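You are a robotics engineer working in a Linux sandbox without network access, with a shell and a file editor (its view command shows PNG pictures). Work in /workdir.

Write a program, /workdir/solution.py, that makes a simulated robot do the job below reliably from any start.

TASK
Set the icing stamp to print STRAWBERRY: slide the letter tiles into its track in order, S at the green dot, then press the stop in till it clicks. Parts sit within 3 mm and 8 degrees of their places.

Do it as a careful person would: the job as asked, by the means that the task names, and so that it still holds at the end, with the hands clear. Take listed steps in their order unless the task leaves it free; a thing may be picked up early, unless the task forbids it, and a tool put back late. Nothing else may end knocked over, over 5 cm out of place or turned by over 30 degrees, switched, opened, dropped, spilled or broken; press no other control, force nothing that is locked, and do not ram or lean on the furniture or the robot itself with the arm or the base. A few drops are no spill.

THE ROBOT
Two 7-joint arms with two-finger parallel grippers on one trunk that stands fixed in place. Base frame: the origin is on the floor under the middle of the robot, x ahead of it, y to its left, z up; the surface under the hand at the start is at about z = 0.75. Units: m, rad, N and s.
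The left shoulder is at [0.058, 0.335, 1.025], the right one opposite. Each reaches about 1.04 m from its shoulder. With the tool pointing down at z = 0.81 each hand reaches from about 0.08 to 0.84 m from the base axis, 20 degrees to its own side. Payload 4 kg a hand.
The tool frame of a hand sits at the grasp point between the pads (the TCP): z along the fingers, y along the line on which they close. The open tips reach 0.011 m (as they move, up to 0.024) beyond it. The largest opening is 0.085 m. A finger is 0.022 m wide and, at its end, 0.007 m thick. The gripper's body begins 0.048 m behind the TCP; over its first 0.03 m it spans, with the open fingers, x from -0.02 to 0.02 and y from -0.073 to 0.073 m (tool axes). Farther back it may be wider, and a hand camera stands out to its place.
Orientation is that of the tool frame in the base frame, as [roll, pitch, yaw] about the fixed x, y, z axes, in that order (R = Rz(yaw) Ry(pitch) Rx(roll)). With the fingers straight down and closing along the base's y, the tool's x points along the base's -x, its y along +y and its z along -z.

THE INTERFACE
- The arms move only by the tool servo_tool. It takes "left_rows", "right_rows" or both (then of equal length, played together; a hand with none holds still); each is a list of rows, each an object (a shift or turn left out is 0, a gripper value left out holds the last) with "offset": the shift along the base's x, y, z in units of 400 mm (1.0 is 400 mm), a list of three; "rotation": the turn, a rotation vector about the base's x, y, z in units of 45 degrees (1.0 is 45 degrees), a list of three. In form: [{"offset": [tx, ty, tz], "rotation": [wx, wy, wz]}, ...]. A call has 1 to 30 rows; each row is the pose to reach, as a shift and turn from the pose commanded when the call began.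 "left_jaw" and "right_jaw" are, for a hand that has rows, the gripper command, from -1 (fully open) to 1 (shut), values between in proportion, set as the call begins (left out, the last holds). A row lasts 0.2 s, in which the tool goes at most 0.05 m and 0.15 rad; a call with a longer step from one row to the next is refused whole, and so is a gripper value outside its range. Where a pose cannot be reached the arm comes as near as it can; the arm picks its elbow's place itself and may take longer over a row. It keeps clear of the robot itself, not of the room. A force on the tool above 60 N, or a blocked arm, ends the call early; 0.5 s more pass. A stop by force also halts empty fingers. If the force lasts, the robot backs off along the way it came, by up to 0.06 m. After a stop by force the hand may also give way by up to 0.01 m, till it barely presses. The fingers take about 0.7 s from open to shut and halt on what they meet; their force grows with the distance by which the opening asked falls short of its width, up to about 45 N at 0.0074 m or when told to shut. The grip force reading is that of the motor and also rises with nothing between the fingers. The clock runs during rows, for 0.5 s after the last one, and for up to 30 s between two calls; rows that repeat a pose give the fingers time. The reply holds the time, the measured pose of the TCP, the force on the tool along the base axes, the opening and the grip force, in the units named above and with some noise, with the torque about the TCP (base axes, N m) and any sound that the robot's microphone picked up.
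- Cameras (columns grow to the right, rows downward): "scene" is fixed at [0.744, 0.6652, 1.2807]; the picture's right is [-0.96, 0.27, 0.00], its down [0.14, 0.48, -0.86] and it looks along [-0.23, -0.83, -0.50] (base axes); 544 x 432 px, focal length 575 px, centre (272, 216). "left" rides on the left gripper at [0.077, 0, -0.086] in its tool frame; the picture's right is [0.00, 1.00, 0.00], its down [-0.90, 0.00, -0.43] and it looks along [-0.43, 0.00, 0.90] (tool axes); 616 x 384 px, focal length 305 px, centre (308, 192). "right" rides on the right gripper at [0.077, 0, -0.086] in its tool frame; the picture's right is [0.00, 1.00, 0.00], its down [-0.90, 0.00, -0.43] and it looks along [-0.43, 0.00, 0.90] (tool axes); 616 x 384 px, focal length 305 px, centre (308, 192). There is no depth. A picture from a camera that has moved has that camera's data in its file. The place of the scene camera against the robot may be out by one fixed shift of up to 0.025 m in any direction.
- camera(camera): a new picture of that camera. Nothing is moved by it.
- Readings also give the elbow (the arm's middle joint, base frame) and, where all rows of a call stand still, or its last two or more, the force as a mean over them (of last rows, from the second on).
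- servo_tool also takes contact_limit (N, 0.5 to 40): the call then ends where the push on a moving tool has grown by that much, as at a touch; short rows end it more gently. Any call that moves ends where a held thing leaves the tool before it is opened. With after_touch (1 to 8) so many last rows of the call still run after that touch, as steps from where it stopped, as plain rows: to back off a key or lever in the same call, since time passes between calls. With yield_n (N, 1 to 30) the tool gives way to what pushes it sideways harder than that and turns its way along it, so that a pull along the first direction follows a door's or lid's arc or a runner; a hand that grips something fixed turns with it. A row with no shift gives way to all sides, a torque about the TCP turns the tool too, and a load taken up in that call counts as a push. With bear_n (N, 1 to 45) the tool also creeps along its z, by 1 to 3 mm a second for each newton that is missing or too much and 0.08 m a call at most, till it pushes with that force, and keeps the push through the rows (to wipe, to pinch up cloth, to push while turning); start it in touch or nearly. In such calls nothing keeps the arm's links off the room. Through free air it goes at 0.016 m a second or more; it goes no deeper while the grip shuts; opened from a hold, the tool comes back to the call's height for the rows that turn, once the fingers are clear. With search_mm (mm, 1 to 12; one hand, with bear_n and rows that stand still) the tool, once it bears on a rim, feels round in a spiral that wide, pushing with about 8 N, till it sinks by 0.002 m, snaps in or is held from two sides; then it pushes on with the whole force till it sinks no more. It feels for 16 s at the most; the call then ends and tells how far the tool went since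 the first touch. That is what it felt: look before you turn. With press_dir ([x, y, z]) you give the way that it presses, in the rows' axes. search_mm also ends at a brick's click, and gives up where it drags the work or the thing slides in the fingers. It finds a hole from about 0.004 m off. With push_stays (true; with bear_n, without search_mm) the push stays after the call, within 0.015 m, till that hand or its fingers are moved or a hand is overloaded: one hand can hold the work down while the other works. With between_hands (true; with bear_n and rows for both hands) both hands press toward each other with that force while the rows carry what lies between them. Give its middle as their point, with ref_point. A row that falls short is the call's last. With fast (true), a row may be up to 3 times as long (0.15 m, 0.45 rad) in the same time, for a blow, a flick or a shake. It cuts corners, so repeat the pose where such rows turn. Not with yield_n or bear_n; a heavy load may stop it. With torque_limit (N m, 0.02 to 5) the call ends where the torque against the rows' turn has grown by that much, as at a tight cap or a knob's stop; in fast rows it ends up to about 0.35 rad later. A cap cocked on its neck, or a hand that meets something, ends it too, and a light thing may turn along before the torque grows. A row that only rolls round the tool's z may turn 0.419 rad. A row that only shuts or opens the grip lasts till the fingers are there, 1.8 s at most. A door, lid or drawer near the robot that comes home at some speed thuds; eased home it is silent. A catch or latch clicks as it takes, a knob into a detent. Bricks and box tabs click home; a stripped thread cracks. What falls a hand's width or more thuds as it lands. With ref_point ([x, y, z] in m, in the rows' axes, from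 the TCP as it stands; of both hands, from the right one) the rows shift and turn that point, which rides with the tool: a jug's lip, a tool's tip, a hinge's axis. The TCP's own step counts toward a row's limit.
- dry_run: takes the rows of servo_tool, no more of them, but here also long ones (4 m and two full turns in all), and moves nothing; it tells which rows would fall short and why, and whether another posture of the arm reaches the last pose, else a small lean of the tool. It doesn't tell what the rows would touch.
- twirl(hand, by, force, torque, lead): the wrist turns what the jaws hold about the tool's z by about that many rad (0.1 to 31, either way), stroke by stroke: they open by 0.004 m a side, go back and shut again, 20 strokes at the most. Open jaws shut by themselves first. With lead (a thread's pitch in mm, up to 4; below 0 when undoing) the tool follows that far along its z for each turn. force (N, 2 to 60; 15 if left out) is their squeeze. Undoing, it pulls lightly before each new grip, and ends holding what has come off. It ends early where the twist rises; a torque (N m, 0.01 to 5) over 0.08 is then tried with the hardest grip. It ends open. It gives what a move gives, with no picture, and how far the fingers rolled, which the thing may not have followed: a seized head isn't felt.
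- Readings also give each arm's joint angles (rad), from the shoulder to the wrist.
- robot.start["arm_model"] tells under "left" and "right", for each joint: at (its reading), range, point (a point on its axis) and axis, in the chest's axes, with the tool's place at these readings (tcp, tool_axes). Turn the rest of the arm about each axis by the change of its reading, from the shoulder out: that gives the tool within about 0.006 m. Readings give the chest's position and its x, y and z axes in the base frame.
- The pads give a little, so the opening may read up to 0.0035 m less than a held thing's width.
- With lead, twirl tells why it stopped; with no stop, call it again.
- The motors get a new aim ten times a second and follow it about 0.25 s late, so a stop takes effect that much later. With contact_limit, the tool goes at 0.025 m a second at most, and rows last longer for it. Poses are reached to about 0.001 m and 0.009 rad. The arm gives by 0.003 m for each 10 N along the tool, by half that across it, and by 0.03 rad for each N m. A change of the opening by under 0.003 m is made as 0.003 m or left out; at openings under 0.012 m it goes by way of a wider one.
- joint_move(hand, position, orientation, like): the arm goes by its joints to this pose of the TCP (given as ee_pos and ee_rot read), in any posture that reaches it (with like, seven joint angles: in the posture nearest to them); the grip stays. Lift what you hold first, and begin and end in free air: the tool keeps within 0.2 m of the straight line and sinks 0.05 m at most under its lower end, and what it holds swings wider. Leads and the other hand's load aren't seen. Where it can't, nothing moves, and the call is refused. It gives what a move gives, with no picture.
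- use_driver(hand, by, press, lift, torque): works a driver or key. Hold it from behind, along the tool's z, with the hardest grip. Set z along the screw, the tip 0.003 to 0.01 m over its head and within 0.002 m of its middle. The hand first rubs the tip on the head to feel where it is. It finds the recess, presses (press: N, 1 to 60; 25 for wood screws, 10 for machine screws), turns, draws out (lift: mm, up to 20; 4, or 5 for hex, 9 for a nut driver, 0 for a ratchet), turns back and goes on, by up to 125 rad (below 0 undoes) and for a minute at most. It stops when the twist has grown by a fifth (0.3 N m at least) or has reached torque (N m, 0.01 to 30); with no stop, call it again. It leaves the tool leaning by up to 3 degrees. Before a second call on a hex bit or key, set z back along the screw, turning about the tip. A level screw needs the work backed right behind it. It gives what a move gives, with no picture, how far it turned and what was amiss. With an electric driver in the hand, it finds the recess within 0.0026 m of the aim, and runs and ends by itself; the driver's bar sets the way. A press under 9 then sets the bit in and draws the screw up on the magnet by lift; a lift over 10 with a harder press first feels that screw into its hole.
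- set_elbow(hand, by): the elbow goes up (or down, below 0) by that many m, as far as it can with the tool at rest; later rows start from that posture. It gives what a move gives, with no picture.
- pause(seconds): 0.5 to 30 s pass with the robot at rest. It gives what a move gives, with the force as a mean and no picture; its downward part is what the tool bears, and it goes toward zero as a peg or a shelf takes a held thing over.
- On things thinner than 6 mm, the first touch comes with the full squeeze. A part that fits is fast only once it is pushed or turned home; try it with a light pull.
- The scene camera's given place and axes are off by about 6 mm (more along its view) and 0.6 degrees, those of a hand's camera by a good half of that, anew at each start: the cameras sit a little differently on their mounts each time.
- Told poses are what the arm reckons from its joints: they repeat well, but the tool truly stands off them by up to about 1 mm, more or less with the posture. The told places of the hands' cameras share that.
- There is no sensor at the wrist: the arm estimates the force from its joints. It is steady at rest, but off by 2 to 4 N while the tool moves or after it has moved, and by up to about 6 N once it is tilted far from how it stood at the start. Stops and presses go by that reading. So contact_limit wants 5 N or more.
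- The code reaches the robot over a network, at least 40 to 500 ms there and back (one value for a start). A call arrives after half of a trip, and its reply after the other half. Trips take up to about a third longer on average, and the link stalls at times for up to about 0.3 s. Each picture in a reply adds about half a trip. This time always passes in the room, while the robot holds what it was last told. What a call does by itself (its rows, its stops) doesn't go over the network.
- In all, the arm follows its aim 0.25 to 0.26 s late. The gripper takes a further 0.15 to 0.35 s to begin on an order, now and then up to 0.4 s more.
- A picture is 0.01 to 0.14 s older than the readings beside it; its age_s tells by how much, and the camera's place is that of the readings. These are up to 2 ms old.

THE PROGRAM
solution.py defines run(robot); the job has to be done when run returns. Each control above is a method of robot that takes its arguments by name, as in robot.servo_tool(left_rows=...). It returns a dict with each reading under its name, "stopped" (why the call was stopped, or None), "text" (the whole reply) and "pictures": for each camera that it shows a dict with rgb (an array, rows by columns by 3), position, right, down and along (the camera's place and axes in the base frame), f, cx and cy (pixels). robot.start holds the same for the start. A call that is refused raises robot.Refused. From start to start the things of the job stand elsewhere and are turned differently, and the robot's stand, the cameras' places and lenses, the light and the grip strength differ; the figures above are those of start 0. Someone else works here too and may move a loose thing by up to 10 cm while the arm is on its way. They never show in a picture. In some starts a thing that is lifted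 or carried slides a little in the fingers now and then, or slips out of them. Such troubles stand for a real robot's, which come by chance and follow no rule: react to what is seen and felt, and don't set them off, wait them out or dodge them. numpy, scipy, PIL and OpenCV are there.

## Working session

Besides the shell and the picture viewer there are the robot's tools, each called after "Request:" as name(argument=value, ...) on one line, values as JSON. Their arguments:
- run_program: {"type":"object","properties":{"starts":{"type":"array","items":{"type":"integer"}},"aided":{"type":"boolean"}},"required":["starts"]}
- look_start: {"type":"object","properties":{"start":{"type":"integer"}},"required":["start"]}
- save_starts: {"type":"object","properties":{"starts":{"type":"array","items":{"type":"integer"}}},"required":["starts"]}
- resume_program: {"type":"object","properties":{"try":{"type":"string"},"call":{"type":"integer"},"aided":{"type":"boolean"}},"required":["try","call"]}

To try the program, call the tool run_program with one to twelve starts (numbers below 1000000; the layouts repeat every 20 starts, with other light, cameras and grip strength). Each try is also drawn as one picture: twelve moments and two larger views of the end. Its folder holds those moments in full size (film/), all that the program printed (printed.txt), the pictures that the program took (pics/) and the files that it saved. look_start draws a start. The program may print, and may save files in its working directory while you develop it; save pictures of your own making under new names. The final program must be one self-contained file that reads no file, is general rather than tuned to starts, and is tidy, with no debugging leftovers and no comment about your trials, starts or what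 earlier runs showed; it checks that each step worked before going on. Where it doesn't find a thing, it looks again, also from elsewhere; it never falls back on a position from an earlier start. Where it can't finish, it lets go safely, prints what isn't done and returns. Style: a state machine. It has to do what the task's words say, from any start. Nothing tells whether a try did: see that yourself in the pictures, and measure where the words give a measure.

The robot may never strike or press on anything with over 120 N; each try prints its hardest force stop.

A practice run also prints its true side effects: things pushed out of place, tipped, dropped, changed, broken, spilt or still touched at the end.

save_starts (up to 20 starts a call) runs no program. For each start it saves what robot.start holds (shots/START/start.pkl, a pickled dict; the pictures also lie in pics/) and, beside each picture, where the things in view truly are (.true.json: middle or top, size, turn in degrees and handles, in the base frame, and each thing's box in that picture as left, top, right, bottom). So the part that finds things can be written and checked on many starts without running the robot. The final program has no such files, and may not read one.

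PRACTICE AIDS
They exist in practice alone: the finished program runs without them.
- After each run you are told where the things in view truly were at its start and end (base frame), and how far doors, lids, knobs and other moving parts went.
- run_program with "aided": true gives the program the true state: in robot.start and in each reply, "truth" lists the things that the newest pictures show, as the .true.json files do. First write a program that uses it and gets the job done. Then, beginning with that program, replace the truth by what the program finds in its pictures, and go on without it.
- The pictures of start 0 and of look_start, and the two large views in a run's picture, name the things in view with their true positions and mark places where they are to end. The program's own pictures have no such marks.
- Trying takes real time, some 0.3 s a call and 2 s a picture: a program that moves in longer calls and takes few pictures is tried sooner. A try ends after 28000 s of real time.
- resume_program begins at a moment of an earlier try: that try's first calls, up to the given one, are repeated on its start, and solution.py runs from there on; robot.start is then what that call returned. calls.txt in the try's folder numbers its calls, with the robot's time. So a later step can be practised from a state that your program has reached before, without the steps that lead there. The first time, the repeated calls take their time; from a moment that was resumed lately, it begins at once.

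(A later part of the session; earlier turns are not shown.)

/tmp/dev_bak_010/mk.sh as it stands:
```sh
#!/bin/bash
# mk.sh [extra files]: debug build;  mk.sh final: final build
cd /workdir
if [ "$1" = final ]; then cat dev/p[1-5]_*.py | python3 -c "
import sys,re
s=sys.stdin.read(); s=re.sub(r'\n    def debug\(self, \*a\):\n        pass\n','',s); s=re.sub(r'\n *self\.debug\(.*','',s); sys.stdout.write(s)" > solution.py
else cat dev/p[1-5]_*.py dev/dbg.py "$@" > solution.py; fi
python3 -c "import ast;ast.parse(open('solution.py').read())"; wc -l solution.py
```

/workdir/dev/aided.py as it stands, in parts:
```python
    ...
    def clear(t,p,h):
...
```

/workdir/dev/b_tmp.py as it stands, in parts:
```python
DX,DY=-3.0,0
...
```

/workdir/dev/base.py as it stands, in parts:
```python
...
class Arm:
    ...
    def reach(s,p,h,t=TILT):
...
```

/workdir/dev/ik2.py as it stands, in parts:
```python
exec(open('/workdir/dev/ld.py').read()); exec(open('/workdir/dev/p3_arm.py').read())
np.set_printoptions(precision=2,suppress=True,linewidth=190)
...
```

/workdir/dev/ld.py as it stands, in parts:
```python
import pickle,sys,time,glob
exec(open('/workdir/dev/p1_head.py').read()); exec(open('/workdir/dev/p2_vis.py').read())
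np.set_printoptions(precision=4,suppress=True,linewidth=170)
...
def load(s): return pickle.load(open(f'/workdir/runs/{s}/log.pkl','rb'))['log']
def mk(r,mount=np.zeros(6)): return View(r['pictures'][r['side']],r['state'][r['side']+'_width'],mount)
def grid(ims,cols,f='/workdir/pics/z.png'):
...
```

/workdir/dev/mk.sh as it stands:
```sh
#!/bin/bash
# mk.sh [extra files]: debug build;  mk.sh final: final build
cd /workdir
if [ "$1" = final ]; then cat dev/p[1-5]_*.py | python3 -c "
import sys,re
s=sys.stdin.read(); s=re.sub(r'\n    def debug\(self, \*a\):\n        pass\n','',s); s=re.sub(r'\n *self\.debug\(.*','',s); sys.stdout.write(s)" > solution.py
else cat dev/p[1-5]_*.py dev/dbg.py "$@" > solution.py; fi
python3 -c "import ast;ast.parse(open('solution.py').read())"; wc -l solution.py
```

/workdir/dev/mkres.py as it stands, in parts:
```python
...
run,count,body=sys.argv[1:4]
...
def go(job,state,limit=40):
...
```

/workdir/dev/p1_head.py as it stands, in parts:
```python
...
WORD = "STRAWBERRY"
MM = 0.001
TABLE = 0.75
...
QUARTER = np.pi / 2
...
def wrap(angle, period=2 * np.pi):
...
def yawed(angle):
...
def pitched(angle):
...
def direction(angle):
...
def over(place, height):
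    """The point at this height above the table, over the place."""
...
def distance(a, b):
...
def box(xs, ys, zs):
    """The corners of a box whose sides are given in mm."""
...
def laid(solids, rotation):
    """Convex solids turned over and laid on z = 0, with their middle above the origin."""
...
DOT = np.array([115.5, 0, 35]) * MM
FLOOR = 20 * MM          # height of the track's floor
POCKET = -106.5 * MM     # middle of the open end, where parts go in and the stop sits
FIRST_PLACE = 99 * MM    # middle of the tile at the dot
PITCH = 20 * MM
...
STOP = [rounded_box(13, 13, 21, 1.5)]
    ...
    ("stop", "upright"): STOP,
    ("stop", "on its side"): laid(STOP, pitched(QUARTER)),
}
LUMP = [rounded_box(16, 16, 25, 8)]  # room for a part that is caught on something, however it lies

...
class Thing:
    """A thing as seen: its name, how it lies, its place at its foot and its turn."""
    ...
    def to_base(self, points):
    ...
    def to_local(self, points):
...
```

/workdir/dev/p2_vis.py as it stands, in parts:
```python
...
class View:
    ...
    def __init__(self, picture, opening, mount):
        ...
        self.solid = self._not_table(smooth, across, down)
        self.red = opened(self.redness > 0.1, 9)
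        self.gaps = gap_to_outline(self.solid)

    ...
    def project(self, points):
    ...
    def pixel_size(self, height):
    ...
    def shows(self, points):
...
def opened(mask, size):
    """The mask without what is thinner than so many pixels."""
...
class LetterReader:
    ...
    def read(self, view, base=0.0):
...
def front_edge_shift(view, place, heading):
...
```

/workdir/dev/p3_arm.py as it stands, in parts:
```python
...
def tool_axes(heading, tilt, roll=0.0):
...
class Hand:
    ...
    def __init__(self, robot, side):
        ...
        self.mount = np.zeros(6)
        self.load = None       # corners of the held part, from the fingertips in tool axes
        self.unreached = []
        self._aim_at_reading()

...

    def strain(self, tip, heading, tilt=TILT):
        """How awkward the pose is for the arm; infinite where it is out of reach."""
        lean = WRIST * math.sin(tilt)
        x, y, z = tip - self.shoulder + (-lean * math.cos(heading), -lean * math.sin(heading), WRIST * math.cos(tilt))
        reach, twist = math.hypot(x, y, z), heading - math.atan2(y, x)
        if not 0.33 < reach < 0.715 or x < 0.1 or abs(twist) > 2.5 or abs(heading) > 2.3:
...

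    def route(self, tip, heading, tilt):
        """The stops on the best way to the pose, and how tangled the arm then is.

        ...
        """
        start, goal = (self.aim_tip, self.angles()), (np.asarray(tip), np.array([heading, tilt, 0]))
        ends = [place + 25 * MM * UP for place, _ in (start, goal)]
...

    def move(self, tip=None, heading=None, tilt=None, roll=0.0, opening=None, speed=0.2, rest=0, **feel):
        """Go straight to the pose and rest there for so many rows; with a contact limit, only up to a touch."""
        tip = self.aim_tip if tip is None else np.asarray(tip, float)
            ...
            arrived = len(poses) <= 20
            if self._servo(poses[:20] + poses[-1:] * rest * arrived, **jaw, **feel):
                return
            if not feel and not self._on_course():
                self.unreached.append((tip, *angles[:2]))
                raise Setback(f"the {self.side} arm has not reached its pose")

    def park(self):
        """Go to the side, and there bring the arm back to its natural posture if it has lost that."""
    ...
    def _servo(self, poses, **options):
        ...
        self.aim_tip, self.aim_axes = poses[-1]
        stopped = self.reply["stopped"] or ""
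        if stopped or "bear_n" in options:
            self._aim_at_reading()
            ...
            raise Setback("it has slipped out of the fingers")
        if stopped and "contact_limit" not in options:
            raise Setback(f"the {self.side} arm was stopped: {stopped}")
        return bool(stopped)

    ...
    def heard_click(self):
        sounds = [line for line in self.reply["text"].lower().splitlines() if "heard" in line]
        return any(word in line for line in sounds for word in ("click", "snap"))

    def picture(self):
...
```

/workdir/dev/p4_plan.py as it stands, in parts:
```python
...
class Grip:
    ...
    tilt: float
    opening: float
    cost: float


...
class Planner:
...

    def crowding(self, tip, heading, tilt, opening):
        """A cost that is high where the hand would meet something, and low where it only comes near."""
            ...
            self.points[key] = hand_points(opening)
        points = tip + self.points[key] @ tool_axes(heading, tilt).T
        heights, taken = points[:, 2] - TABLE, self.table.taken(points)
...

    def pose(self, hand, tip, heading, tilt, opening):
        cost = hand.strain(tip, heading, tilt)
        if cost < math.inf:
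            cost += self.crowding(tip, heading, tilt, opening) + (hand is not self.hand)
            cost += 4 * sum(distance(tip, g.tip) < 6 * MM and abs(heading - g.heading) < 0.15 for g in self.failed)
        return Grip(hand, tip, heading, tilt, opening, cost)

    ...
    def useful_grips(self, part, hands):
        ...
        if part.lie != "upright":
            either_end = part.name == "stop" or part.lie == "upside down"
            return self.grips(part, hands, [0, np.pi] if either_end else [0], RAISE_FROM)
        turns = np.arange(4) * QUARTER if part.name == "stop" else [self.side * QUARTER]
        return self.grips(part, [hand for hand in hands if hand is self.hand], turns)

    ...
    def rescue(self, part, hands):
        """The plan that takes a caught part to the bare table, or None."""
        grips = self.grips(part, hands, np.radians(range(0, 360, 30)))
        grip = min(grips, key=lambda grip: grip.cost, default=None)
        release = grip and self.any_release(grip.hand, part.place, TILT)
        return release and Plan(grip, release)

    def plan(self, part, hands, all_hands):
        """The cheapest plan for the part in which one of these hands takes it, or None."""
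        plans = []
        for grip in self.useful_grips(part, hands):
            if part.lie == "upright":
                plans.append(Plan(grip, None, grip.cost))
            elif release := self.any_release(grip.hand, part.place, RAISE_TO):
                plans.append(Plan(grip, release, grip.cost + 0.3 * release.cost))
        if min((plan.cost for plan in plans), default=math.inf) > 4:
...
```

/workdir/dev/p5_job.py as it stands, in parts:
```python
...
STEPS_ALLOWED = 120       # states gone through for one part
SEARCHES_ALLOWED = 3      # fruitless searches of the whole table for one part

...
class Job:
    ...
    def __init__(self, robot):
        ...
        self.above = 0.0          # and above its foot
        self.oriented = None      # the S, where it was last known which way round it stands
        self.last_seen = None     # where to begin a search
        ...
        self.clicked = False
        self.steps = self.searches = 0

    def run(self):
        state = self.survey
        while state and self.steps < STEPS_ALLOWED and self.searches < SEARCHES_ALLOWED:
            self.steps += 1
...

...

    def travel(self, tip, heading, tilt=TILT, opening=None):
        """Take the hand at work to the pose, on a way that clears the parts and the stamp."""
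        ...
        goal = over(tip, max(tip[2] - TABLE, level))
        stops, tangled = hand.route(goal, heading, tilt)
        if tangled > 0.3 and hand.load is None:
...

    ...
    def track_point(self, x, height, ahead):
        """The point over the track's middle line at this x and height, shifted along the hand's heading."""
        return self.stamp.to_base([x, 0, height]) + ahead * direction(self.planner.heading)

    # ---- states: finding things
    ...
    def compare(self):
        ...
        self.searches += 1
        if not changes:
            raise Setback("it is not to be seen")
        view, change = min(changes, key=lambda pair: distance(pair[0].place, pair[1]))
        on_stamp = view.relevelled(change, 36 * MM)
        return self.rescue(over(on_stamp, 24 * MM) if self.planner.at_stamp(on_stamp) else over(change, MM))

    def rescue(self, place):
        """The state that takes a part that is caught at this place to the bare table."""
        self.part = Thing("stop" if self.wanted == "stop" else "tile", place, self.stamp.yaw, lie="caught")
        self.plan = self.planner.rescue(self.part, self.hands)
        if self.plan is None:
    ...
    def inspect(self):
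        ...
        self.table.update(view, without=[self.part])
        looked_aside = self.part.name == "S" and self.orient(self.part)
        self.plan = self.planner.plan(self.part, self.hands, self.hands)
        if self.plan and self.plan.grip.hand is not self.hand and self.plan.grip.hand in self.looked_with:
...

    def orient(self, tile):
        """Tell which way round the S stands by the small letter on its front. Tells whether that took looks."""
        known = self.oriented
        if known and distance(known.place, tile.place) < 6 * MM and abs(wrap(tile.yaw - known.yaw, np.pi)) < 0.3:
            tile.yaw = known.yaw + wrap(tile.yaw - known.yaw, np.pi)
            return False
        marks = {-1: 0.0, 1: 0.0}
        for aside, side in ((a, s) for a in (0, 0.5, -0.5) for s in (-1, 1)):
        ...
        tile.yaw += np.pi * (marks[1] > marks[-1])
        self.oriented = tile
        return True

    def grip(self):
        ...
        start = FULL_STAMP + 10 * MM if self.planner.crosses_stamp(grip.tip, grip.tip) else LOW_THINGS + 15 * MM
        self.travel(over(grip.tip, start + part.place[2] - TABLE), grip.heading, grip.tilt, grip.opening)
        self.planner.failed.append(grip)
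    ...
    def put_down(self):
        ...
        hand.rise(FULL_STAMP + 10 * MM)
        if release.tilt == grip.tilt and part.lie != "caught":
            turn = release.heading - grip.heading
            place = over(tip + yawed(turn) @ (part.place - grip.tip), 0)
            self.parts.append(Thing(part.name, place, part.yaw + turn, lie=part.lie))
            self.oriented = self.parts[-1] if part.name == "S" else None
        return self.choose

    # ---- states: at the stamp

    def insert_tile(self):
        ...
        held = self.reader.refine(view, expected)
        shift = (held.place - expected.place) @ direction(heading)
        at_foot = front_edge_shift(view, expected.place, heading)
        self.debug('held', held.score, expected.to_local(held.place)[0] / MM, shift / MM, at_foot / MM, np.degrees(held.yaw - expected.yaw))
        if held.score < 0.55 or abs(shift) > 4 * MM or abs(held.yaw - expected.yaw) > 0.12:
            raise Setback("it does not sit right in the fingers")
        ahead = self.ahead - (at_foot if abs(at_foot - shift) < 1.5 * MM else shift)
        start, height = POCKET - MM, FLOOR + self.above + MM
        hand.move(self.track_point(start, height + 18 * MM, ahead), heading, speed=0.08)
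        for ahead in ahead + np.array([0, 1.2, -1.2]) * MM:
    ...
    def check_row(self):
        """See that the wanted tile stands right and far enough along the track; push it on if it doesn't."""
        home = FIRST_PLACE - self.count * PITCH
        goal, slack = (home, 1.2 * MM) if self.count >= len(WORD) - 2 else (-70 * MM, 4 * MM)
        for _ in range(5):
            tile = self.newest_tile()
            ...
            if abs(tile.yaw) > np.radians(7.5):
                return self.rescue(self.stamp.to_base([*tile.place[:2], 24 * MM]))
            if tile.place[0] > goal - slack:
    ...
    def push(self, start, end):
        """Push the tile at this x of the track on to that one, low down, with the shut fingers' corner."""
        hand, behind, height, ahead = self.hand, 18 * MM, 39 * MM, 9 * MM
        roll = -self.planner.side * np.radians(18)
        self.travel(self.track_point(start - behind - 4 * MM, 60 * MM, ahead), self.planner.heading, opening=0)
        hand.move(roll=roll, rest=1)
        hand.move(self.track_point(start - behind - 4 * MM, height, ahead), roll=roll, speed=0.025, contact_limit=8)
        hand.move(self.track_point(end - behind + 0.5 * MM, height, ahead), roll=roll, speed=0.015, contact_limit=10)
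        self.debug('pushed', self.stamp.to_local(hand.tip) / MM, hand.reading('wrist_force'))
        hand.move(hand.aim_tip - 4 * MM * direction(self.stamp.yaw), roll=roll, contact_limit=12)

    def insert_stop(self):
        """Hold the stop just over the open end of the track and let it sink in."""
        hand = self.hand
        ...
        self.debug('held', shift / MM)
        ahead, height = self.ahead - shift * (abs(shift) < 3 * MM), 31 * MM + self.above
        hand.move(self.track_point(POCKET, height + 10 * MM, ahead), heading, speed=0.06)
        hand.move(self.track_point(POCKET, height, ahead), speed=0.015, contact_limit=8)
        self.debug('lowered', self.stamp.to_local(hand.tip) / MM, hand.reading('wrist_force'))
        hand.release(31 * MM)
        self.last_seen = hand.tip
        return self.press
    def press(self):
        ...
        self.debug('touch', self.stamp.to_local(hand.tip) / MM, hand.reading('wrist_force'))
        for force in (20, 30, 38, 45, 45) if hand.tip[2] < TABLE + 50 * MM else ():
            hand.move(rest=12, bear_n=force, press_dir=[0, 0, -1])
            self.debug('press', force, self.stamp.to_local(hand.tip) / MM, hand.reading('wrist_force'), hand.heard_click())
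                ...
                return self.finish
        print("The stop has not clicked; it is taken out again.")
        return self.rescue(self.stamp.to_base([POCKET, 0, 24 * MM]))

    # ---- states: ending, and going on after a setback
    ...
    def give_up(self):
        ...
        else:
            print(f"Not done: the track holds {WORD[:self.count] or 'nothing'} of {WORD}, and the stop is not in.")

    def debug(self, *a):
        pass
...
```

View /workdir/pics/z.png

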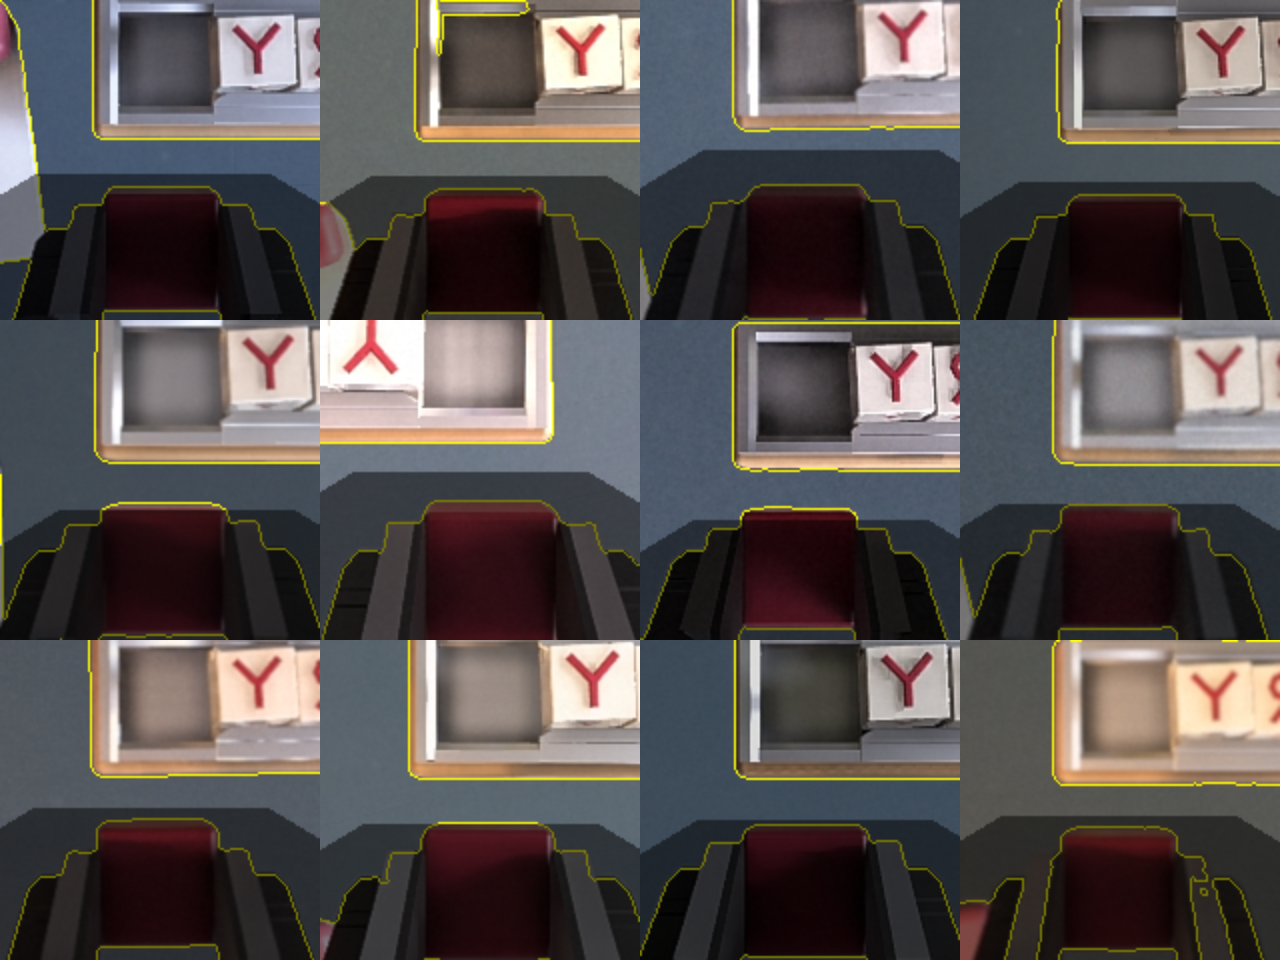

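```bash
cd /workdir; cat > /tmp/a.py <<'EOF'
import re,numpy as np
for s in (12,20,21,22,23,25,26,27,28,29,30,31):
    L=open(f'/workdir/runs/012_start{s}/trace.txt').read().splitlines()
    off=[float(l.split()[3]) for l in L if ' held ' in l and len(l.split())>5 and 'SETBACK' not in l]
    sh=[(float(l.split()[4]),float(l.split()[5])) for l in L if ' held ' in l and len(l.split())>5 and 'SETBACK' not in l]
    out=[]
    for i,l in enumerate(L):
        if ' pushed ' in l:
            x=float(re.findall(r'-?\d+\.\d*',l)[1]); r=next(m for m in L[i:] if ' row ' in m); t=re.findall(r"\('(\w)', \(\[ *(-?\d+\.\d*)",r)
            if t: out.append((t[-1][0],round(float(t[-1][1])-x,1),float(t[-1][1])))
    print(s,'off %.1f sd %.2f'%(np.median(off),np.std(off)),'shift',np.median(sh,0),np.std(sh,0).round(1),out[:6])
EOF
python3 /tmp/a.py
```

```text
12 off -0.1 sd 0.25 shift [ 0.11 -0.25] [0.4 0.4] [('R', 17.1, -61.2), ('Y', 16.7, -81.8)]
20 off 0.0 sd 0.22 shift [-0.15  -0.375] [0.5 0.4] [('R', 17.0, -61.2), ('Y', 17.4, -81.1)]
21 off 0.6 sd 0.15 shift [0.385 0.39 ] [0.6 0.6] [('R', 17.4, -61.3), ('Y', 17.9, -80.8)]
22 off 0.7 sd 0.12 shift [-0.16 -0.44] [0.7 0.7] [('R', 17.8, -60.6), ('Y', 17.9, -80.8)]
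23 off 0.3 sd 0.14 shift [ 0.04  -0.055] [0.4 0.3] [('R', 17.1, -60.7), ('Y', 17.2, -81.4)]
25 off -1.8 sd 0.24 shift [1.4   1.515] [1. 1.] [('R', 15.7, -71.8), ('R', 14.8, -63.3), ('R', 15.8, -62.9), ('R', 15.6, -62.7), ('R', 15.5, -62.5), ('R', 15.7, -62.5)]
26 off -0.9 sd 0.21 shift [0.375 0.025] [0.5 0.6] [('R', 16.2, -62.5), ('R', 16.0, -62.1), ('Y', 16.2, -82.1)]
27 off -0.9 sd 0.10 shift [0.205 0.295] [1.1 1.1] [('R', 15.5, -62.8), ('R', 17.5, -61.2), ('Y', 15.1, -82.7), ('Y', 16.1, -82.0)]
28 off -1.1 sd 0.16 shift [-0.435 -0.34 ] [0.7 0.5] [('R', 15.7, -62.6), ('R', 16.0, -62.2), ('R', 15.8, -62.4), ('R', 15.9, -62.3), ('R', 15.9, -62.4), ('R', 16.1, -62.2)]
29 off 1.3 sd 0.22 shift [-0.635 -0.575] [1.4 1.3] [('R', 17.9, -60.5), ('Y', 18.0, -80.5)]
30 off 0.4 sd 0.33 shift [0.085 0.085] [0.5 0.5] [('R', 17.7, -60.8), ('Y', 16.8, -81.6)]
31 off -0.7 sd 0.11 shift [-0.135 -0.61 ] [0.4 0.6] [('R', 16.9, -61.7), ('Y', 15.8, -82.9), ('Y', 16.0, -82.5), ('Y', 15.8, -82.5), ('Y', 15.9, -82.3), ('Y', 16.8, -81.7)]
```

```bash
cd /workdir; cp -r dev /tmp/dev_bak_012; python3 - <<'EOF'
import re
def sub(f,a,b,n=1):
    s=open(f).read(); assert s.count(a)>=1,(f,a); assert n!=1 or s.count(a)==1,(f,a,s.count(a)); open(f,'w').write(s.replace(a,b))
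sub('dev/p1_head.py','POCKET = -106.5 * MM     # middle of the open end, where parts go in and the stop sits\nFIRST_PLACE = 99 * MM ','POCKET = -106 * MM       # middle of the open end, where parts go in and the stop sits\nFIRST_PLACE = 98.5 * MM ')
sub('dev/p2_vis.py','''        self.red = opened(self.redness > 0.1, 9)
''','''        red, _ = ndimage.label(opened(self.redness > 0.1, 9))
        self.red = (red > 0) & (np.bincount(red.ravel()) > 200 * (MM / self.pixel_size(20 * MM)) ** 2)[red]
''')
sub('dev/p3_arm.py','''        self.load = None       # corners of the held part, from the fingertips in tool axes
''','''        self.offsets = [0.0]   # how far left of the fingers' middle the camera has seen held tiles
        self.load = None       # corners of the held part, from the fingertips in tool axes
''')
sub('dev/p3_arm.py','''        """Go straight to the pose and rest there for so many rows; with a contact limit, only up to a touch."""''','''        """Go straight to the pose and rest there for so many rows. Tells whether a touch ended it early."""''')
sub('dev/p3_arm.py','''**jaw, **feel):
                return
''','''**jaw, **feel):
                return True
''')
sub('dev/p3_arm.py','''                raise Setback(f"the {self.side} arm has not reached its pose")
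''','''                raise Setback(f"the {self.side} arm has not reached its pose")
        return False
''')
f='dev/p5_job.py'
sub(f,'''        """The point over the track's middle line at this x and height, shifted along the hand's heading."""
        return self.stamp.to_base([x, 0, height]) + ahead * direction(self.planner.heading)
''','''        """Where the fingertips go to be over the track at this x and height, and so far ahead of its middle line."""
        aside = -np.median(self.hand.offsets)
        return self.stamp.to_base([x, 0, height]) + yawed(self.planner.heading) @ (ahead, aside, 0)
''')
sub(f,'''        shift = (held.place - expected.place) @ direction(heading)
        at_foot = front_edge_shift(view, expected.place, heading)
        self.debug('held', held.score, expected.to_local(held.place)[0] / MM, shift / MM, at_foot / MM, np.degrees(held.yaw - expected.yaw))
''','''        shift, offset, _ = (held.place - expected.place) @ yawed(heading)
        self.debug('held', held.score, offset / MM, shift / MM, front_edge_shift(view, expected.place, heading) / MM, np.degrees(held.yaw - expected.yaw))
''')
sub(f,'''        ahead = self.ahead - (at_foot if abs(at_foot - shift) < 1.5 * MM else shift)
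        start, height = POCKET - MM, FLOOR + self.above + MM
''','''        hand.offsets.append(offset)
        start, height, ahead = POCKET - 1.5 * MM, FLOOR + self.above + MM, self.ahead - shift
''')
sub(f,'''        home = FIRST_PLACE - self.count * PITCH
        goal, slack = (home, 1.2 * MM) if self.count >= len(WORD) - 2 else (-70 * MM, 4 * MM)
''','''        last = self.count == len(WORD) - 1
        goal, slack = (FIRST_PLACE - self.count * PITCH, 1.5 * MM) if last else (-70 * MM, 4 * MM)
''')
sub(f,'self.hand, 18 * MM, 39 * MM, 9 * MM','self.hand, 17 * MM, 39 * MM, 9 * MM')
sub(f,'end - behind + 0.5 * MM','end - behind + 1.5 * MM')
sub(f,'''        """Hold the stop just over the open end of the track and let it sink in."""''','''        """Just over the open end of the track, line the stop up against the last tile, and let it sink in."""''')
sub(f,'''        ahead, height = self.ahead - shift * (abs(shift) < 3 * MM), 31 * MM + self.above
        hand.move(self.track_point(POCKET, height + 10 * MM, ahead), heading, speed=0.06)
        hand.move(self.track_point(POCKET, height, ahead), speed=0.015, contact_limit=8)
        self.debug('lowered', self.stamp.to_local(hand.tip) / MM, hand.reading('wrist_force'))
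        hand.release(31 * MM)
''','''        ahead, height = self.ahead - shift * (abs(shift) < 3 * MM), 32 * MM + self.above
        hand.move(self.track_point(POCKET - 1.5 * MM, height + 12 * MM, ahead), heading, speed=0.06)
        if hand.move(self.track_point(POCKET - 1.5 * MM, height, ahead), speed=0.015, contact_limit=8):
            height = hand.tip[2] - TABLE + 3 * MM
        self.debug('lowered', self.stamp.to_local(hand.tip) / MM, hand.reading('wrist_force'))
        hand.move(self.track_point(POCKET + 3 * MM, height, ahead), speed=0.008, rest=1, contact_limit=10)
        self.debug('against', self.stamp.to_local(hand.tip) / MM, hand.reading('wrist_force'))
        hand.move(hand.aim_tip - 1.5 * MM * direction(self.stamp.yaw), rest=1, contact_limit=10)
        self.debug('back', self.stamp.to_local(hand.tip) / MM, hand.reading('wrist_force'))
        hand.release(31 * MM)
''')
EOF
grep -n -B3 -A12 "insert_stop" runs/012_start31/trace.txt | sed -n 20,60p | cut -c1-220; awk '$2>545 && $2<558' runs/012_start31/calls.txt
```

```text
260- 549.7   width 26.0 [595.96 170.2  768.29]
261: 549.7 insert_stop 
262- 554.6   pic 81
263- 554.6   held 0.62
264- 557.9   lowered [-106.85    2.14   49.86] [-2.0, -2.5, 1.0]
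265- 559.7 press 
266- 561.9   pic 82
267- 566.2   touch [-107.57    8.95   53.56] [-1.8, -2.2, 0.1]
268- 566.2 grip stop caught [812.73 199.29] yaw 266 left h -1.12 t 0.45 cost 7.3/0.0 -> [0.75 0.18] h 0.00 c 2.8
269- 574.1   width 30.4 [813.08 200.04 790.59]
270- 574.1 put_down 
271- 575.2 SETBACK it has slipped out of the fingers at [812.98 200.27 816.08] [-107.5     0.18   66.08] j=[-0.241, 1.316, -1.068, 0.658, 0.675, 1.175, 0.874] stopped=stopped in row 3 (left hand): the held thing left the
272- 575.2 recover 
273- 575.2 press 
392 545.3 s servo_tool
393 546.1 s servo_tool
394 547.7 s servo_tool
395 549.7 s servo_tool
396 551.4 s servo_tool
397 553.7 s servo_tool
398 554.6 s servo_tool
399 554.7 s camera
400 556.5 s servo_tool
401 557.9 s servo_tool
```

```bash
cd /workdir; cat > dev/b2.py <<'EOF'
def scenario(job):
    hand=job.hand; hand.load=box((-13,13),(-13,13),(-2,20)); job.ahead=2*MM; job.above=18.5*MM
    job.part=Thing('stop',hand.tip,0); hand.offsets=[OFF*MM]
    tp=job.track_point
    job.track_point=lambda x,h,a: tp(x+DX*MM*(hand.load is not None),h,a+DY*MM*(hand.load is not None))
    job.rescue=lambda p: None
    go(job,job.insert_stop,3)
EOF
(echo "DX,DY,OFF=0,0,-0.7"; cat dev/b2.py) > dev/b_tmp.py; python3 dev/mkres.py 012_start31 10 dev/b_tmp.py 555; dev/mk.sh dev/s_tmp.py
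```

```text
1528 solution.py
```

Request:
resume_program(try="012_start31", call=398, aided=true)

```text
start 31: the program ran to its end; ended at 587 s after 19 calls; force stops 0; side effects: st stop is still touched; picture: runs/014_start31/film.png
truly, at the start (base frame, m): icing stamp middle [0.809, 0.089, 0.767], turned -95.0 degrees; letter s tile middle [0.678, 0.072, 0.762], turned -86.0 degrees; letter t tile middle [0.637, 0.129, 0.762], turned -64.0 degrees; letter r tile middle [0.693, -0.077, 0.762], turned 162.0 degrees; letter a tile middle [0.594, 0.084, 0.762], turned -96.0 degrees; letter w tile middle [0.612, 0.041, 0.762], turned -96.0 degrees; letter b tile middle [0.618, 0.175, 0.762], turned -122.0 degrees; letter e tile middle [0.681, 0.023, 0.762], turned -102.0 degrees; letter r tile middle [0.735, 0.148, 0.762], turned -97.0 degrees; letter r tile middle [0.733, 0.194, 0.762], turned -95.0 degrees; letter y tile middle [0.736, 0.071, 0.762], turned -127.0 degrees; end stop middle [0.593, -0.039, 0.76], turned 32.0 degrees; icing scraper middle [0.708, 0.3, 0.756], turned -82.0 degrees; strawberry middle [0.71, 0.602, 0.77], turned -80.0 degrees; side plate middle [0.75, 0.6, 0.76], turned -90.0 degrees; strawberry puree jug middle [0.885, 0.465, 0.8], turned -30.0 degrees
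truly, at the end (base frame, m): icing stamp middle [0.81, 0.091, 0.767], turned -95.0 degrees; letter s tile middle [0.801, -0.006, 0.782], turned -93.0 degrees; letter t tile middle [0.803, 0.014, 0.782], turned -93.0 degrees; letter r tile middle [0.814, 0.133, 0.782], turned -93.0 degrees; letter a tile middle [0.806, 0.053, 0.782], turned -93.0 degrees; letter w tile middle [0.808, 0.073, 0.782], turned -93.0 degrees; letter b tile middle [0.81, 0.093, 0.782], turned -93.0 degrees; letter e tile middle [0.812, 0.113, 0.782], turned -93.0 degrees; letter r tile middle [0.805, 0.033, 0.782], turned -93.0 degrees; letter r tile middle [0.816, 0.152, 0.782], turned -93.0 degrees; letter y tile middle [0.818, 0.172, 0.782], turned -93.0 degrees; end stop middle [0.821, 0.196, 0.78], turned -5.0 degrees; icing scraper middle [0.708, 0.3, 0.756], turned -82.0 degrees; iced cake middle [1.041, 0.097, 0.868]; cake carrier base middle [1.05, 0.1, 0.823], turned -90.0 degrees; icing spatula middle [0.909, -0.095, 0.764], turned 2.0 degrees
truly, parts that move: front carrier clip turns from 0 (shut) to 168 (open) degrees: 166 at the start, 166 to 166 on the way, 166 at the end; turntable platter turns from 0 (shut) to 360 (open) degrees: 0 at the start, 0 to 0 on the way, 0 at the end
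Setback the left arm was stopped: stopped in row 13 (left hand): the arm was blocked; the commanded pose is now the measured one
 554.6 insert_stop 
 557.5   held -0.14
 561.7   lowered [-108.36    2.17   51.14] [-1.2, -1.8, 0.3]
 563.1   against [-103.68    2.63   50.84] [-1.9, -1.6, -0.6]
 564.9   back [-105.52    1.68   49.94] [-1.2, -1.6, -0.2]
 566.7 press 
 573.2   touch [-107.33    9.41   46.04] [-1.6, -1.2, 0.7]
 576.4   press 20 [-107.66   10.22   46.01] [-9.5, 0.2, 19.4] False
 579.6   press 30 [-107.49   12.19   45.88] [-14.5, 1.4, 29.8] False
 582.9   press 38 [-107.27   13.7    45.78] [-16.8, 1.8, 38.8] False
 586.6 SETBACK the left arm was stopped: stopped in row 13 (left hand): the arm was blocked; the commanded pose is now the measured one at [829.08 198.81 796.34] [-107.44   16.11   46.34] j=[-0.026, 1.065, -0.506, 1.093, 0.798, 0.663, -0.602] stopped=stopped in row 13 (left hand): the arm was blocked; the commanded pose is now the measured one
 586.6 recover
```

```bash
cd /workdir; cat > /tmp/a.py <<'EOF'
exec(open('/workdir/dev/ld.py').read())
L=load('012_start31'); ims=[]
for i,r in enumerate(L):
    t=[t for t in r['truth'] if t['name']=='end stop']
    if not t or i<55 or i>81: continue
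    t=t[0]; v=mk(r,r['mount']); c=v.project(np.array(t['centre'])); 
    d=np.linalg.norm(v.place-t['centre'])
    if d>0.24 or not v.shows(np.array(t['centre'])): continue
    k=0.025/d*v.focal
    M=np.float32([[160/k,0,160-c[0]*160/k],[0,160/k,160-c[1]*160/k]])
    im=cv2.warpAffine((255*(v.rgb/255)**0.7).astype(np.uint8),M,(320,320),flags=cv2.INTER_CUBIC)
    cv2.putText(im,f"{i} tilt {t['tilt']}",(5,20),0,0.6,(255,255,0),2); ims.append(im); print(i,r['tag'],t)
grid(ims[:16],4)
EOF
python3 /tmp/a.py
```

```text
65 inspect {'name': 'end stop', 'centre': [0.593, -0.039, 0.76], 'size': [0.026, 0.026, 0.021], 'yaw': 32.0, 'tilt': 0, 'foot_top_z': [0.75, 0.771]}
71 search {'name': 'end stop', 'centre': [0.648, 0.168, 0.763], 'size': [0.026, 0.026, 0.021], 'yaw': -134.0, 'tilt': 90, 'foot_top_z': [0.75, 0.776]}
72 search {'name': 'end stop', 'centre': [0.648, 0.168, 0.763], 'size': [0.026, 0.026, 0.021], 'yaw': -134.0, 'tilt': 90, 'foot_top_z': [0.75, 0.776]}
73 search {'name': 'end stop', 'centre': [0.648, 0.168, 0.763], 'size': [0.026, 0.026, 0.021], 'yaw': -134.0, 'tilt': 90, 'foot_top_z': [0.75, 0.776]}
74 search {'name': 'end stop', 'centre': [0.648, 0.168, 0.763], 'size': [0.026, 0.026, 0.021], 'yaw': -134.0, 'tilt': 90, 'foot_top_z': [0.75, 0.776]}
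75 inspect {'name': 'end stop', 'centre': [0.648, 0.168, 0.763], 'size': [0.026, 0.026, 0.021], 'yaw': -134.0, 'tilt': 90, 'foot_top_z': [0.75, 0.776]}
77 inspect {'name': 'end stop', 'centre': [0.6, 0.176, 0.763], 'size': [0.026, 0.026, 0.021], 'yaw': -53.0, 'tilt': 90, 'foot_top_z': [0.75, 0.776]}
80 inspect {'name': 'end stop', 'centre': [0.595, 0.171, 0.761], 'size': [0.026, 0.026, 0.021], 'yaw': -50.0, 'tilt': 180, 'foot_top_z': [0.75, 0.771]}
```

View /workdir/pics/z.png

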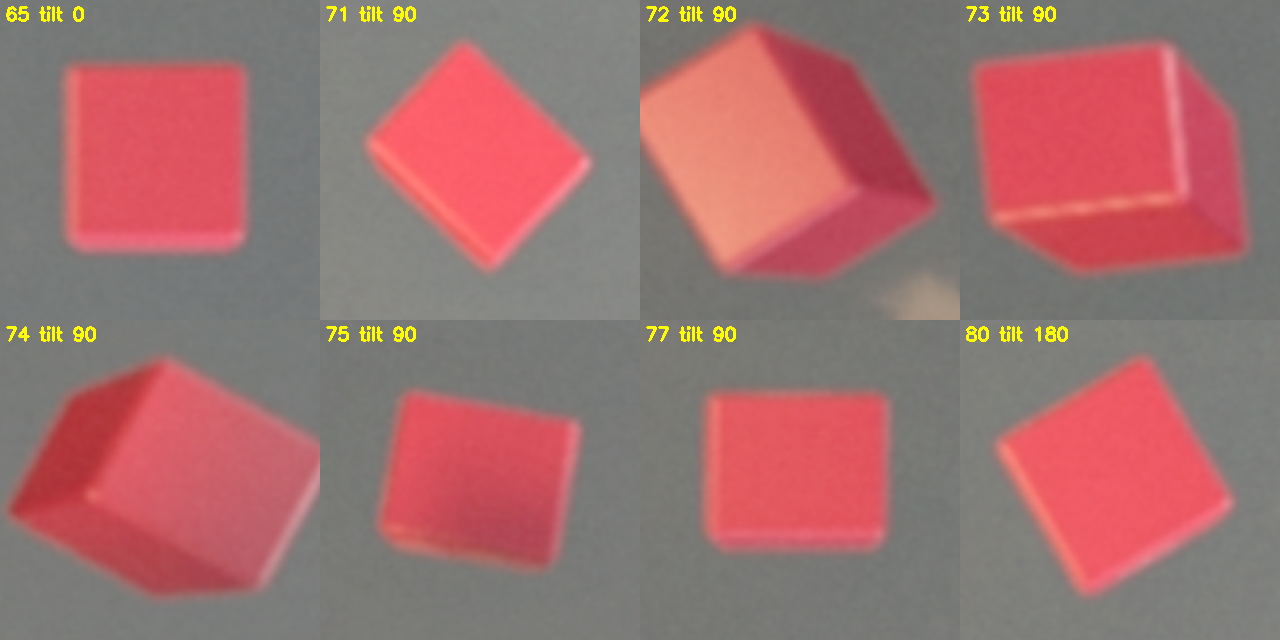

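```bash
cd /workdir; cat > dev/sub.py <<'EOF'
def sub(f,a,b,n=1):
    f={'1':'p1_head','2':'p2_vis','3':'p3_arm','4':'p4_plan','5':'p5_job'}.get(str(f),f); f=f'/workdir/dev/{f}.py'
    s=open(f).read(); assert s.count(a)>=1,(f,a); assert n!=1 or s.count(a)==1,(f,a,s.count(a)); open(f,'w').write(s.replace(a,b))
EOF
python3 - <<'EOF'
exec(open('/workdir/dev/sub.py').read())
sub(1,'''    ("stop", "on its side"): laid(STOP, pitched(QUARTER)),
''','''    ("stop", "on its side"): laid(STOP, pitched(QUARTER)),
    ("stop", "upside down"): STOP,
''')
sub(1,'''FLOOR = 20 * MM          # height of the track's floor
''','''FLOOR = 20 * MM          # height of the track's floor
RIM = 29.5 * MM          # and of its rails
''')
sub(3,'''    def strain(self, tip, heading, tilt=TILT):
        """How awkward the pose is for the arm; infinite where it is out of reach."""
        lean = WRIST * math.sin(tilt)
        x, y, z = tip - self.shoulder + (-lean * math.cos(heading), -lean * math.sin(heading), WRIST * math.cos(tilt))
''','''    def strain(self, tip, heading, tilt=TILT, roll=0.0):
        """How awkward the pose is for the arm; infinite where it is out of reach."""
        fingers = (math.sin(tilt), math.sin(roll) * math.cos(tilt), -math.cos(roll) * math.cos(tilt))
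        x, y, z = tip - self.shoulder - WRIST * yawed(heading) @ fingers
''')
sub(3,'def route(self, tip, heading, tilt):','def route(self, tip, heading, tilt, roll=0.0):')
sub(3,'np.array([heading, tilt, 0]))','np.array([heading, tilt, roll]))')
sub(3,'tilt=None, roll=0.0, opening=None, speed','tilt=None, roll=None, opening=None, speed')
sub(3,'''        if stopped and "contact_limit" not in options:
''','''        if stopped and "contact_limit" not in options and "bear_n" not in options:
''')
sub(3,'''        stopped = self.reply["stopped"] or ""
''','''        self.sounds += [line for line in self.reply["text"].lower().splitlines() if "heard" in line]
        stopped = self.reply["stopped"] or ""
''')
sub(3,'''        sounds = [line for line in self.reply["text"].lower().splitlines() if "heard" in line]
        return any(word in line for line in sounds for word in ("click", "snap"))
''','''        return any(word in line for line in self.sounds for word in ("click", "snap"))
''')
sub(3,'''        self.unreached = []
''','''        self.unreached = []    # poses at which the arm has failed to arrive
        self.sounds = []
''')
sub(4,'''    opening: float
    cost: float
''','''    roll: float
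    opening: float
    cost: float
''')
sub(4,'''    def crowding(self, tip, heading, tilt, opening):''','''    def crowding(self, tip, axes, opening):''')
sub(4,'''self.points[key] @ tool_axes(heading, tilt).T''','''self.points[key] @ axes.T''')
sub(4,'''    def pose(self, hand, tip, heading, tilt, opening):
        cost = hand.strain(tip, heading, tilt)
        if cost < math.inf:
            cost += self.crowding(tip, heading, tilt, opening) + (hand is not self.hand)
''','''    def pose(self, hand, tip, heading, tilt, opening, roll=0.0):
        cost = hand.strain(tip, heading, tilt, roll)
        if cost < math.inf:
            cost += self.crowding(tip, tool_axes(heading, tilt, roll), opening) + (hand is not self.hand)
''')
sub(4,'return Grip(hand, tip, heading, tilt, opening, cost)','return Grip(hand, tip, heading, tilt, roll, opening, cost)')
sub(4,'''            either_end = part.name == "stop" or part.lie == "upside down"
            return self.grips(part, hands, [0, np.pi] if either_end else [0], RAISE_FROM)
''','''            return self.grips(part, hands, [0, np.pi] if part.lie == "upside down" else [0], RAISE_FROM)
''')
sub(4,'''        """The plan that takes a caught part to the bare table, or None."""
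        grips = self.grips(part, hands, np.radians(range(0, 360, 30)))
        grip = min(grips, key=lambda grip: grip.cost, default=None)
        release = grip and self.any_release(grip.hand, part.place, TILT)
''','''        """The plan that takes a caught part to the bare table, or None.

        On the stamp the fingers close across the track; far out the hand has to lean back for that.
        """
        if self.at_stamp(part.place):
            grips = [self.pose(hand, over(part.place, RIM + 6 * MM + 18 * MM * abs(roll)),
                               wrap(self.stamp.yaw + turn), TILT, 39 * MM, roll)
                     for hand in hands for turn in (0, np.pi) for roll in np.radians(range(-18, 19, 2))]
        else:
            grips = self.grips(part, hands, np.radians(range(0, 360, 30)))
        grips = [grip for grip in grips if grip.cost < math.inf]
        grip = min(grips, key=lambda grip: grip.cost + 100 * abs(grip.roll), default=None)
        release = grip and self.any_release(grip.hand, part.place, TILT)
''')
sub(5,'''SEARCHES_ALLOWED = 3      # fruitless searches of the whole table for one part''','''DETOURS_ALLOWED = 5       # fruitless searches and rescues for one part''')
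sub(5,'self.searches < SEARCHES_ALLOWED','self.detours < DETOURS_ALLOWED')
sub(5,'self.searches','self.detours',0)
sub(5,'''        self.oriented = None      # the S, where it was last known which way round it stands''','''        self.oriented = None      # the S or the stop, as it lay when it was last known which way round it is''')
sub(5,'def travel(self, tip, heading, tilt=TILT, opening=None):','def travel(self, tip, heading, tilt=TILT, roll=0.0, opening=None):')
sub(5,'hand.route(goal, heading, tilt)','hand.route(goal, heading, tilt, roll)',0)
sub(5,'''        self.detours += 1
        if not changes:
            raise Setback("it is not to be seen")
''','''        if not changes:
            self.detours += 1
            raise Setback("it is not to be seen")
''')
sub(5,'''        return self.rescue(over(on_stamp, 24 * MM) if self.planner.at_stamp(on_stamp) else over(change, MM))

    def rescue(self, place):
        """The state that takes a part that is caught at this place to the bare table."""
        self.part = Thing("stop" if self.wanted == "stop" else "tile", place, self.stamp.yaw, lie="caught")
''','''        return self.rescue(over(on_stamp, FLOOR) if self.planner.at_stamp(on_stamp) else over(change, MM))

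    def rescue(self, place, lie="caught"):
        """The state that takes a part that is caught at this place to the bare table."""
        self.detours += 1
        self.part = Thing("stop" if self.wanted == "stop" else "tile", place, self.stamp.yaw, lie=lie)
''')
sub(5,'self.rescue(self.stamp.to_base([*tile.place[:2], 24 * MM]))','self.rescue(self.stamp.to_base([*tile.place[:2], FLOOR]))')
sub(5,'''        looked_aside = self.part.name == "S" and self.orient(self.part)
''','''        looked_aside = not self.recall(self.part) and self.part.name == "S"
        if looked_aside:
            self.orient(self.part)
''')
sub(5,'''    def orient(self, tile):
        """Tell which way round the S stands by the small letter on its front. Tells whether that took looks."""
        known = self.oriented
        if known and distance(known.place, tile.place) < 6 * MM and abs(wrap(tile.yaw - known.yaw, np.pi)) < 0.3:
            tile.yaw = known.yaw + wrap(tile.yaw - known.yaw, np.pi)
            return False
''','''    def recall(self, part):
        """The S and the stop look alike both ways round: add what is known of that. Tells whether any is."""
        known = self.oriented
        if known is None or known.name != part.name:
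            return False
        if known.lie == "upside down" and part.lie == "upright":
            part.lie = known.lie
        turn = wrap(part.yaw - known.yaw, np.pi)
        if distance(known.place, part.place) > (6 if part.name == "S" else 25) * MM or abs(turn) > 0.3:
            return False
        part.yaw = known.yaw + turn
        return True

    def orient(self, tile):
        """Tell which way round the S stands by the small letter on its front."""
''')
sub(5,'''        self.oriented = tile
        return True
''','''        self.oriented = tile
''')
sub(5,'''        self.travel(over(grip.tip, start + part.place[2] - TABLE), grip.heading, grip.tilt, grip.opening)''','''        self.travel(over(grip.tip, start + part.place[2] - TABLE), grip.heading, grip.tilt, grip.roll, grip.opening)''')
sub(5,'''        if release.tilt == grip.tilt and part.lie != "caught":
            turn = release.heading - grip.heading
            place = over(tip + yawed(turn) @ (part.place - grip.tip), 0)
            self.parts.append(Thing(part.name, place, part.yaw + turn, lie=part.lie))
            self.oriented = self.parts[-1] if part.name == "S" else None
''','''        turn = release.heading - grip.heading
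        place = over(tip + yawed(turn) @ (part.place - grip.tip), 0)
        if release.tilt == grip.tilt and part.lie != "caught":
            self.parts.append(Thing(part.name, place, part.yaw + turn, lie=part.lie))
            self.oriented = self.parts[-1] if part.name in ("S", "stop") else None
        elif (part.name, part.lie) == ("stop", "upside down"):
            self.oriented = Thing(part.name, place, release.heading, lie="on its side")
''')
sub(5,'''        roll = -self.planner.side * np.radians(18)
        self.travel(self.track_point(start - behind - 4 * MM, 60 * MM, ahead), self.planner.heading, opening=0)
        hand.move(roll=roll, rest=1)
''','''        self.travel(self.track_point(start - behind - 4 * MM, 60 * MM, ahead), self.planner.heading, opening=0)
        hand.move(roll=-self.planner.side * np.radians(18), rest=1)
''')
sub(5,' roll=roll, speed',' speed',0)
sub(5,' roll=roll, contact',' contact',0)
sub(5,'''        ahead, height = self.ahead - shift * (abs(shift) < 3 * MM), 32 * MM + self.above
''','''        ahead, height = self.ahead - shift * (abs(shift) < 3 * MM), RIM + 2.5 * MM + self.above
        hand.sounds.clear()
''')
sub(5,'''        for force in (20, 30, 38, 45, 45) if hand.tip[2] < TABLE + 50 * MM else ():
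''','''        seat = self.stamp.to_base([POCKET, 0, FLOOR])
        if hand.tip[2] > TABLE + 50 * MM:
            print("The stop has not sunk into the track; it is taken out again.")
            return self.rescue(seat)
        for force in (20, 30, 38, 45):
''')
sub(5,'''        print("The stop has not clicked; it is taken out again.")
        return self.rescue(self.stamp.to_base([POCKET, 0, 24 * MM]))
''','''        print("The stop has sunk in but does not click; it is taken out and turned over.")
        return self.rescue(seat, "upside down")
''')
sub(5,'''        else:
            print(f"Not done: the track holds {WORD[:self.count] or 'nothing'} of {WORD}, and the stop is not in.")
''','''        elif self.wanted == "stop":
            print("Not done: the tiles are in the track, but the stop has not clicked.")
        else:
            print(f"Not done: the tiles {WORD[self.count:]} and the stop are not in the track.")
''')
EOF
cat > dev/b3.py <<'EOF'
def scenario(job):
    hand=job.hand; hand.load=box((-13,13),(-13,13),(-2,20)); job.ahead=2*MM; job.above=18.5*MM
    job.part=Thing('stop',hand.tip,0); hand.offsets=[OFF*MM]
    tp=job.track_point
    job.track_point=lambda x,h,a: tp(x+DX*MM*(hand.load is not None and job.detours==0),h,a+DY*MM*(hand.load is not None and job.detours==0))
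    go(job,job.insert_stop,40)
EOF
(echo "DX,DY,OFF=0,0,-0.7"; cat dev/b3.py) > dev/b_tmp.py; python3 dev/mkres.py 012_start31 10 dev/b_tmp.py 555; dev/mk.sh dev/s_tmp.py; grep -n "tilt\b.*cos\|math.cos(tilt)" dev/p3_arm.py
```

```text
1558 solution.py
123:        fingers = (math.sin(tilt), math.sin(roll) * math.cos(tilt), -math.cos(roll) * math.cos(tilt))
130:        wrist_bend = math.acos(math.cos(forearm) * math.cos(tilt) + math.sin(forearm) * math.sin(tilt) * math.cos(twist))
135:        overbent = max(tilt * math.cos(twist) - forearm + 0.15, 0)
```

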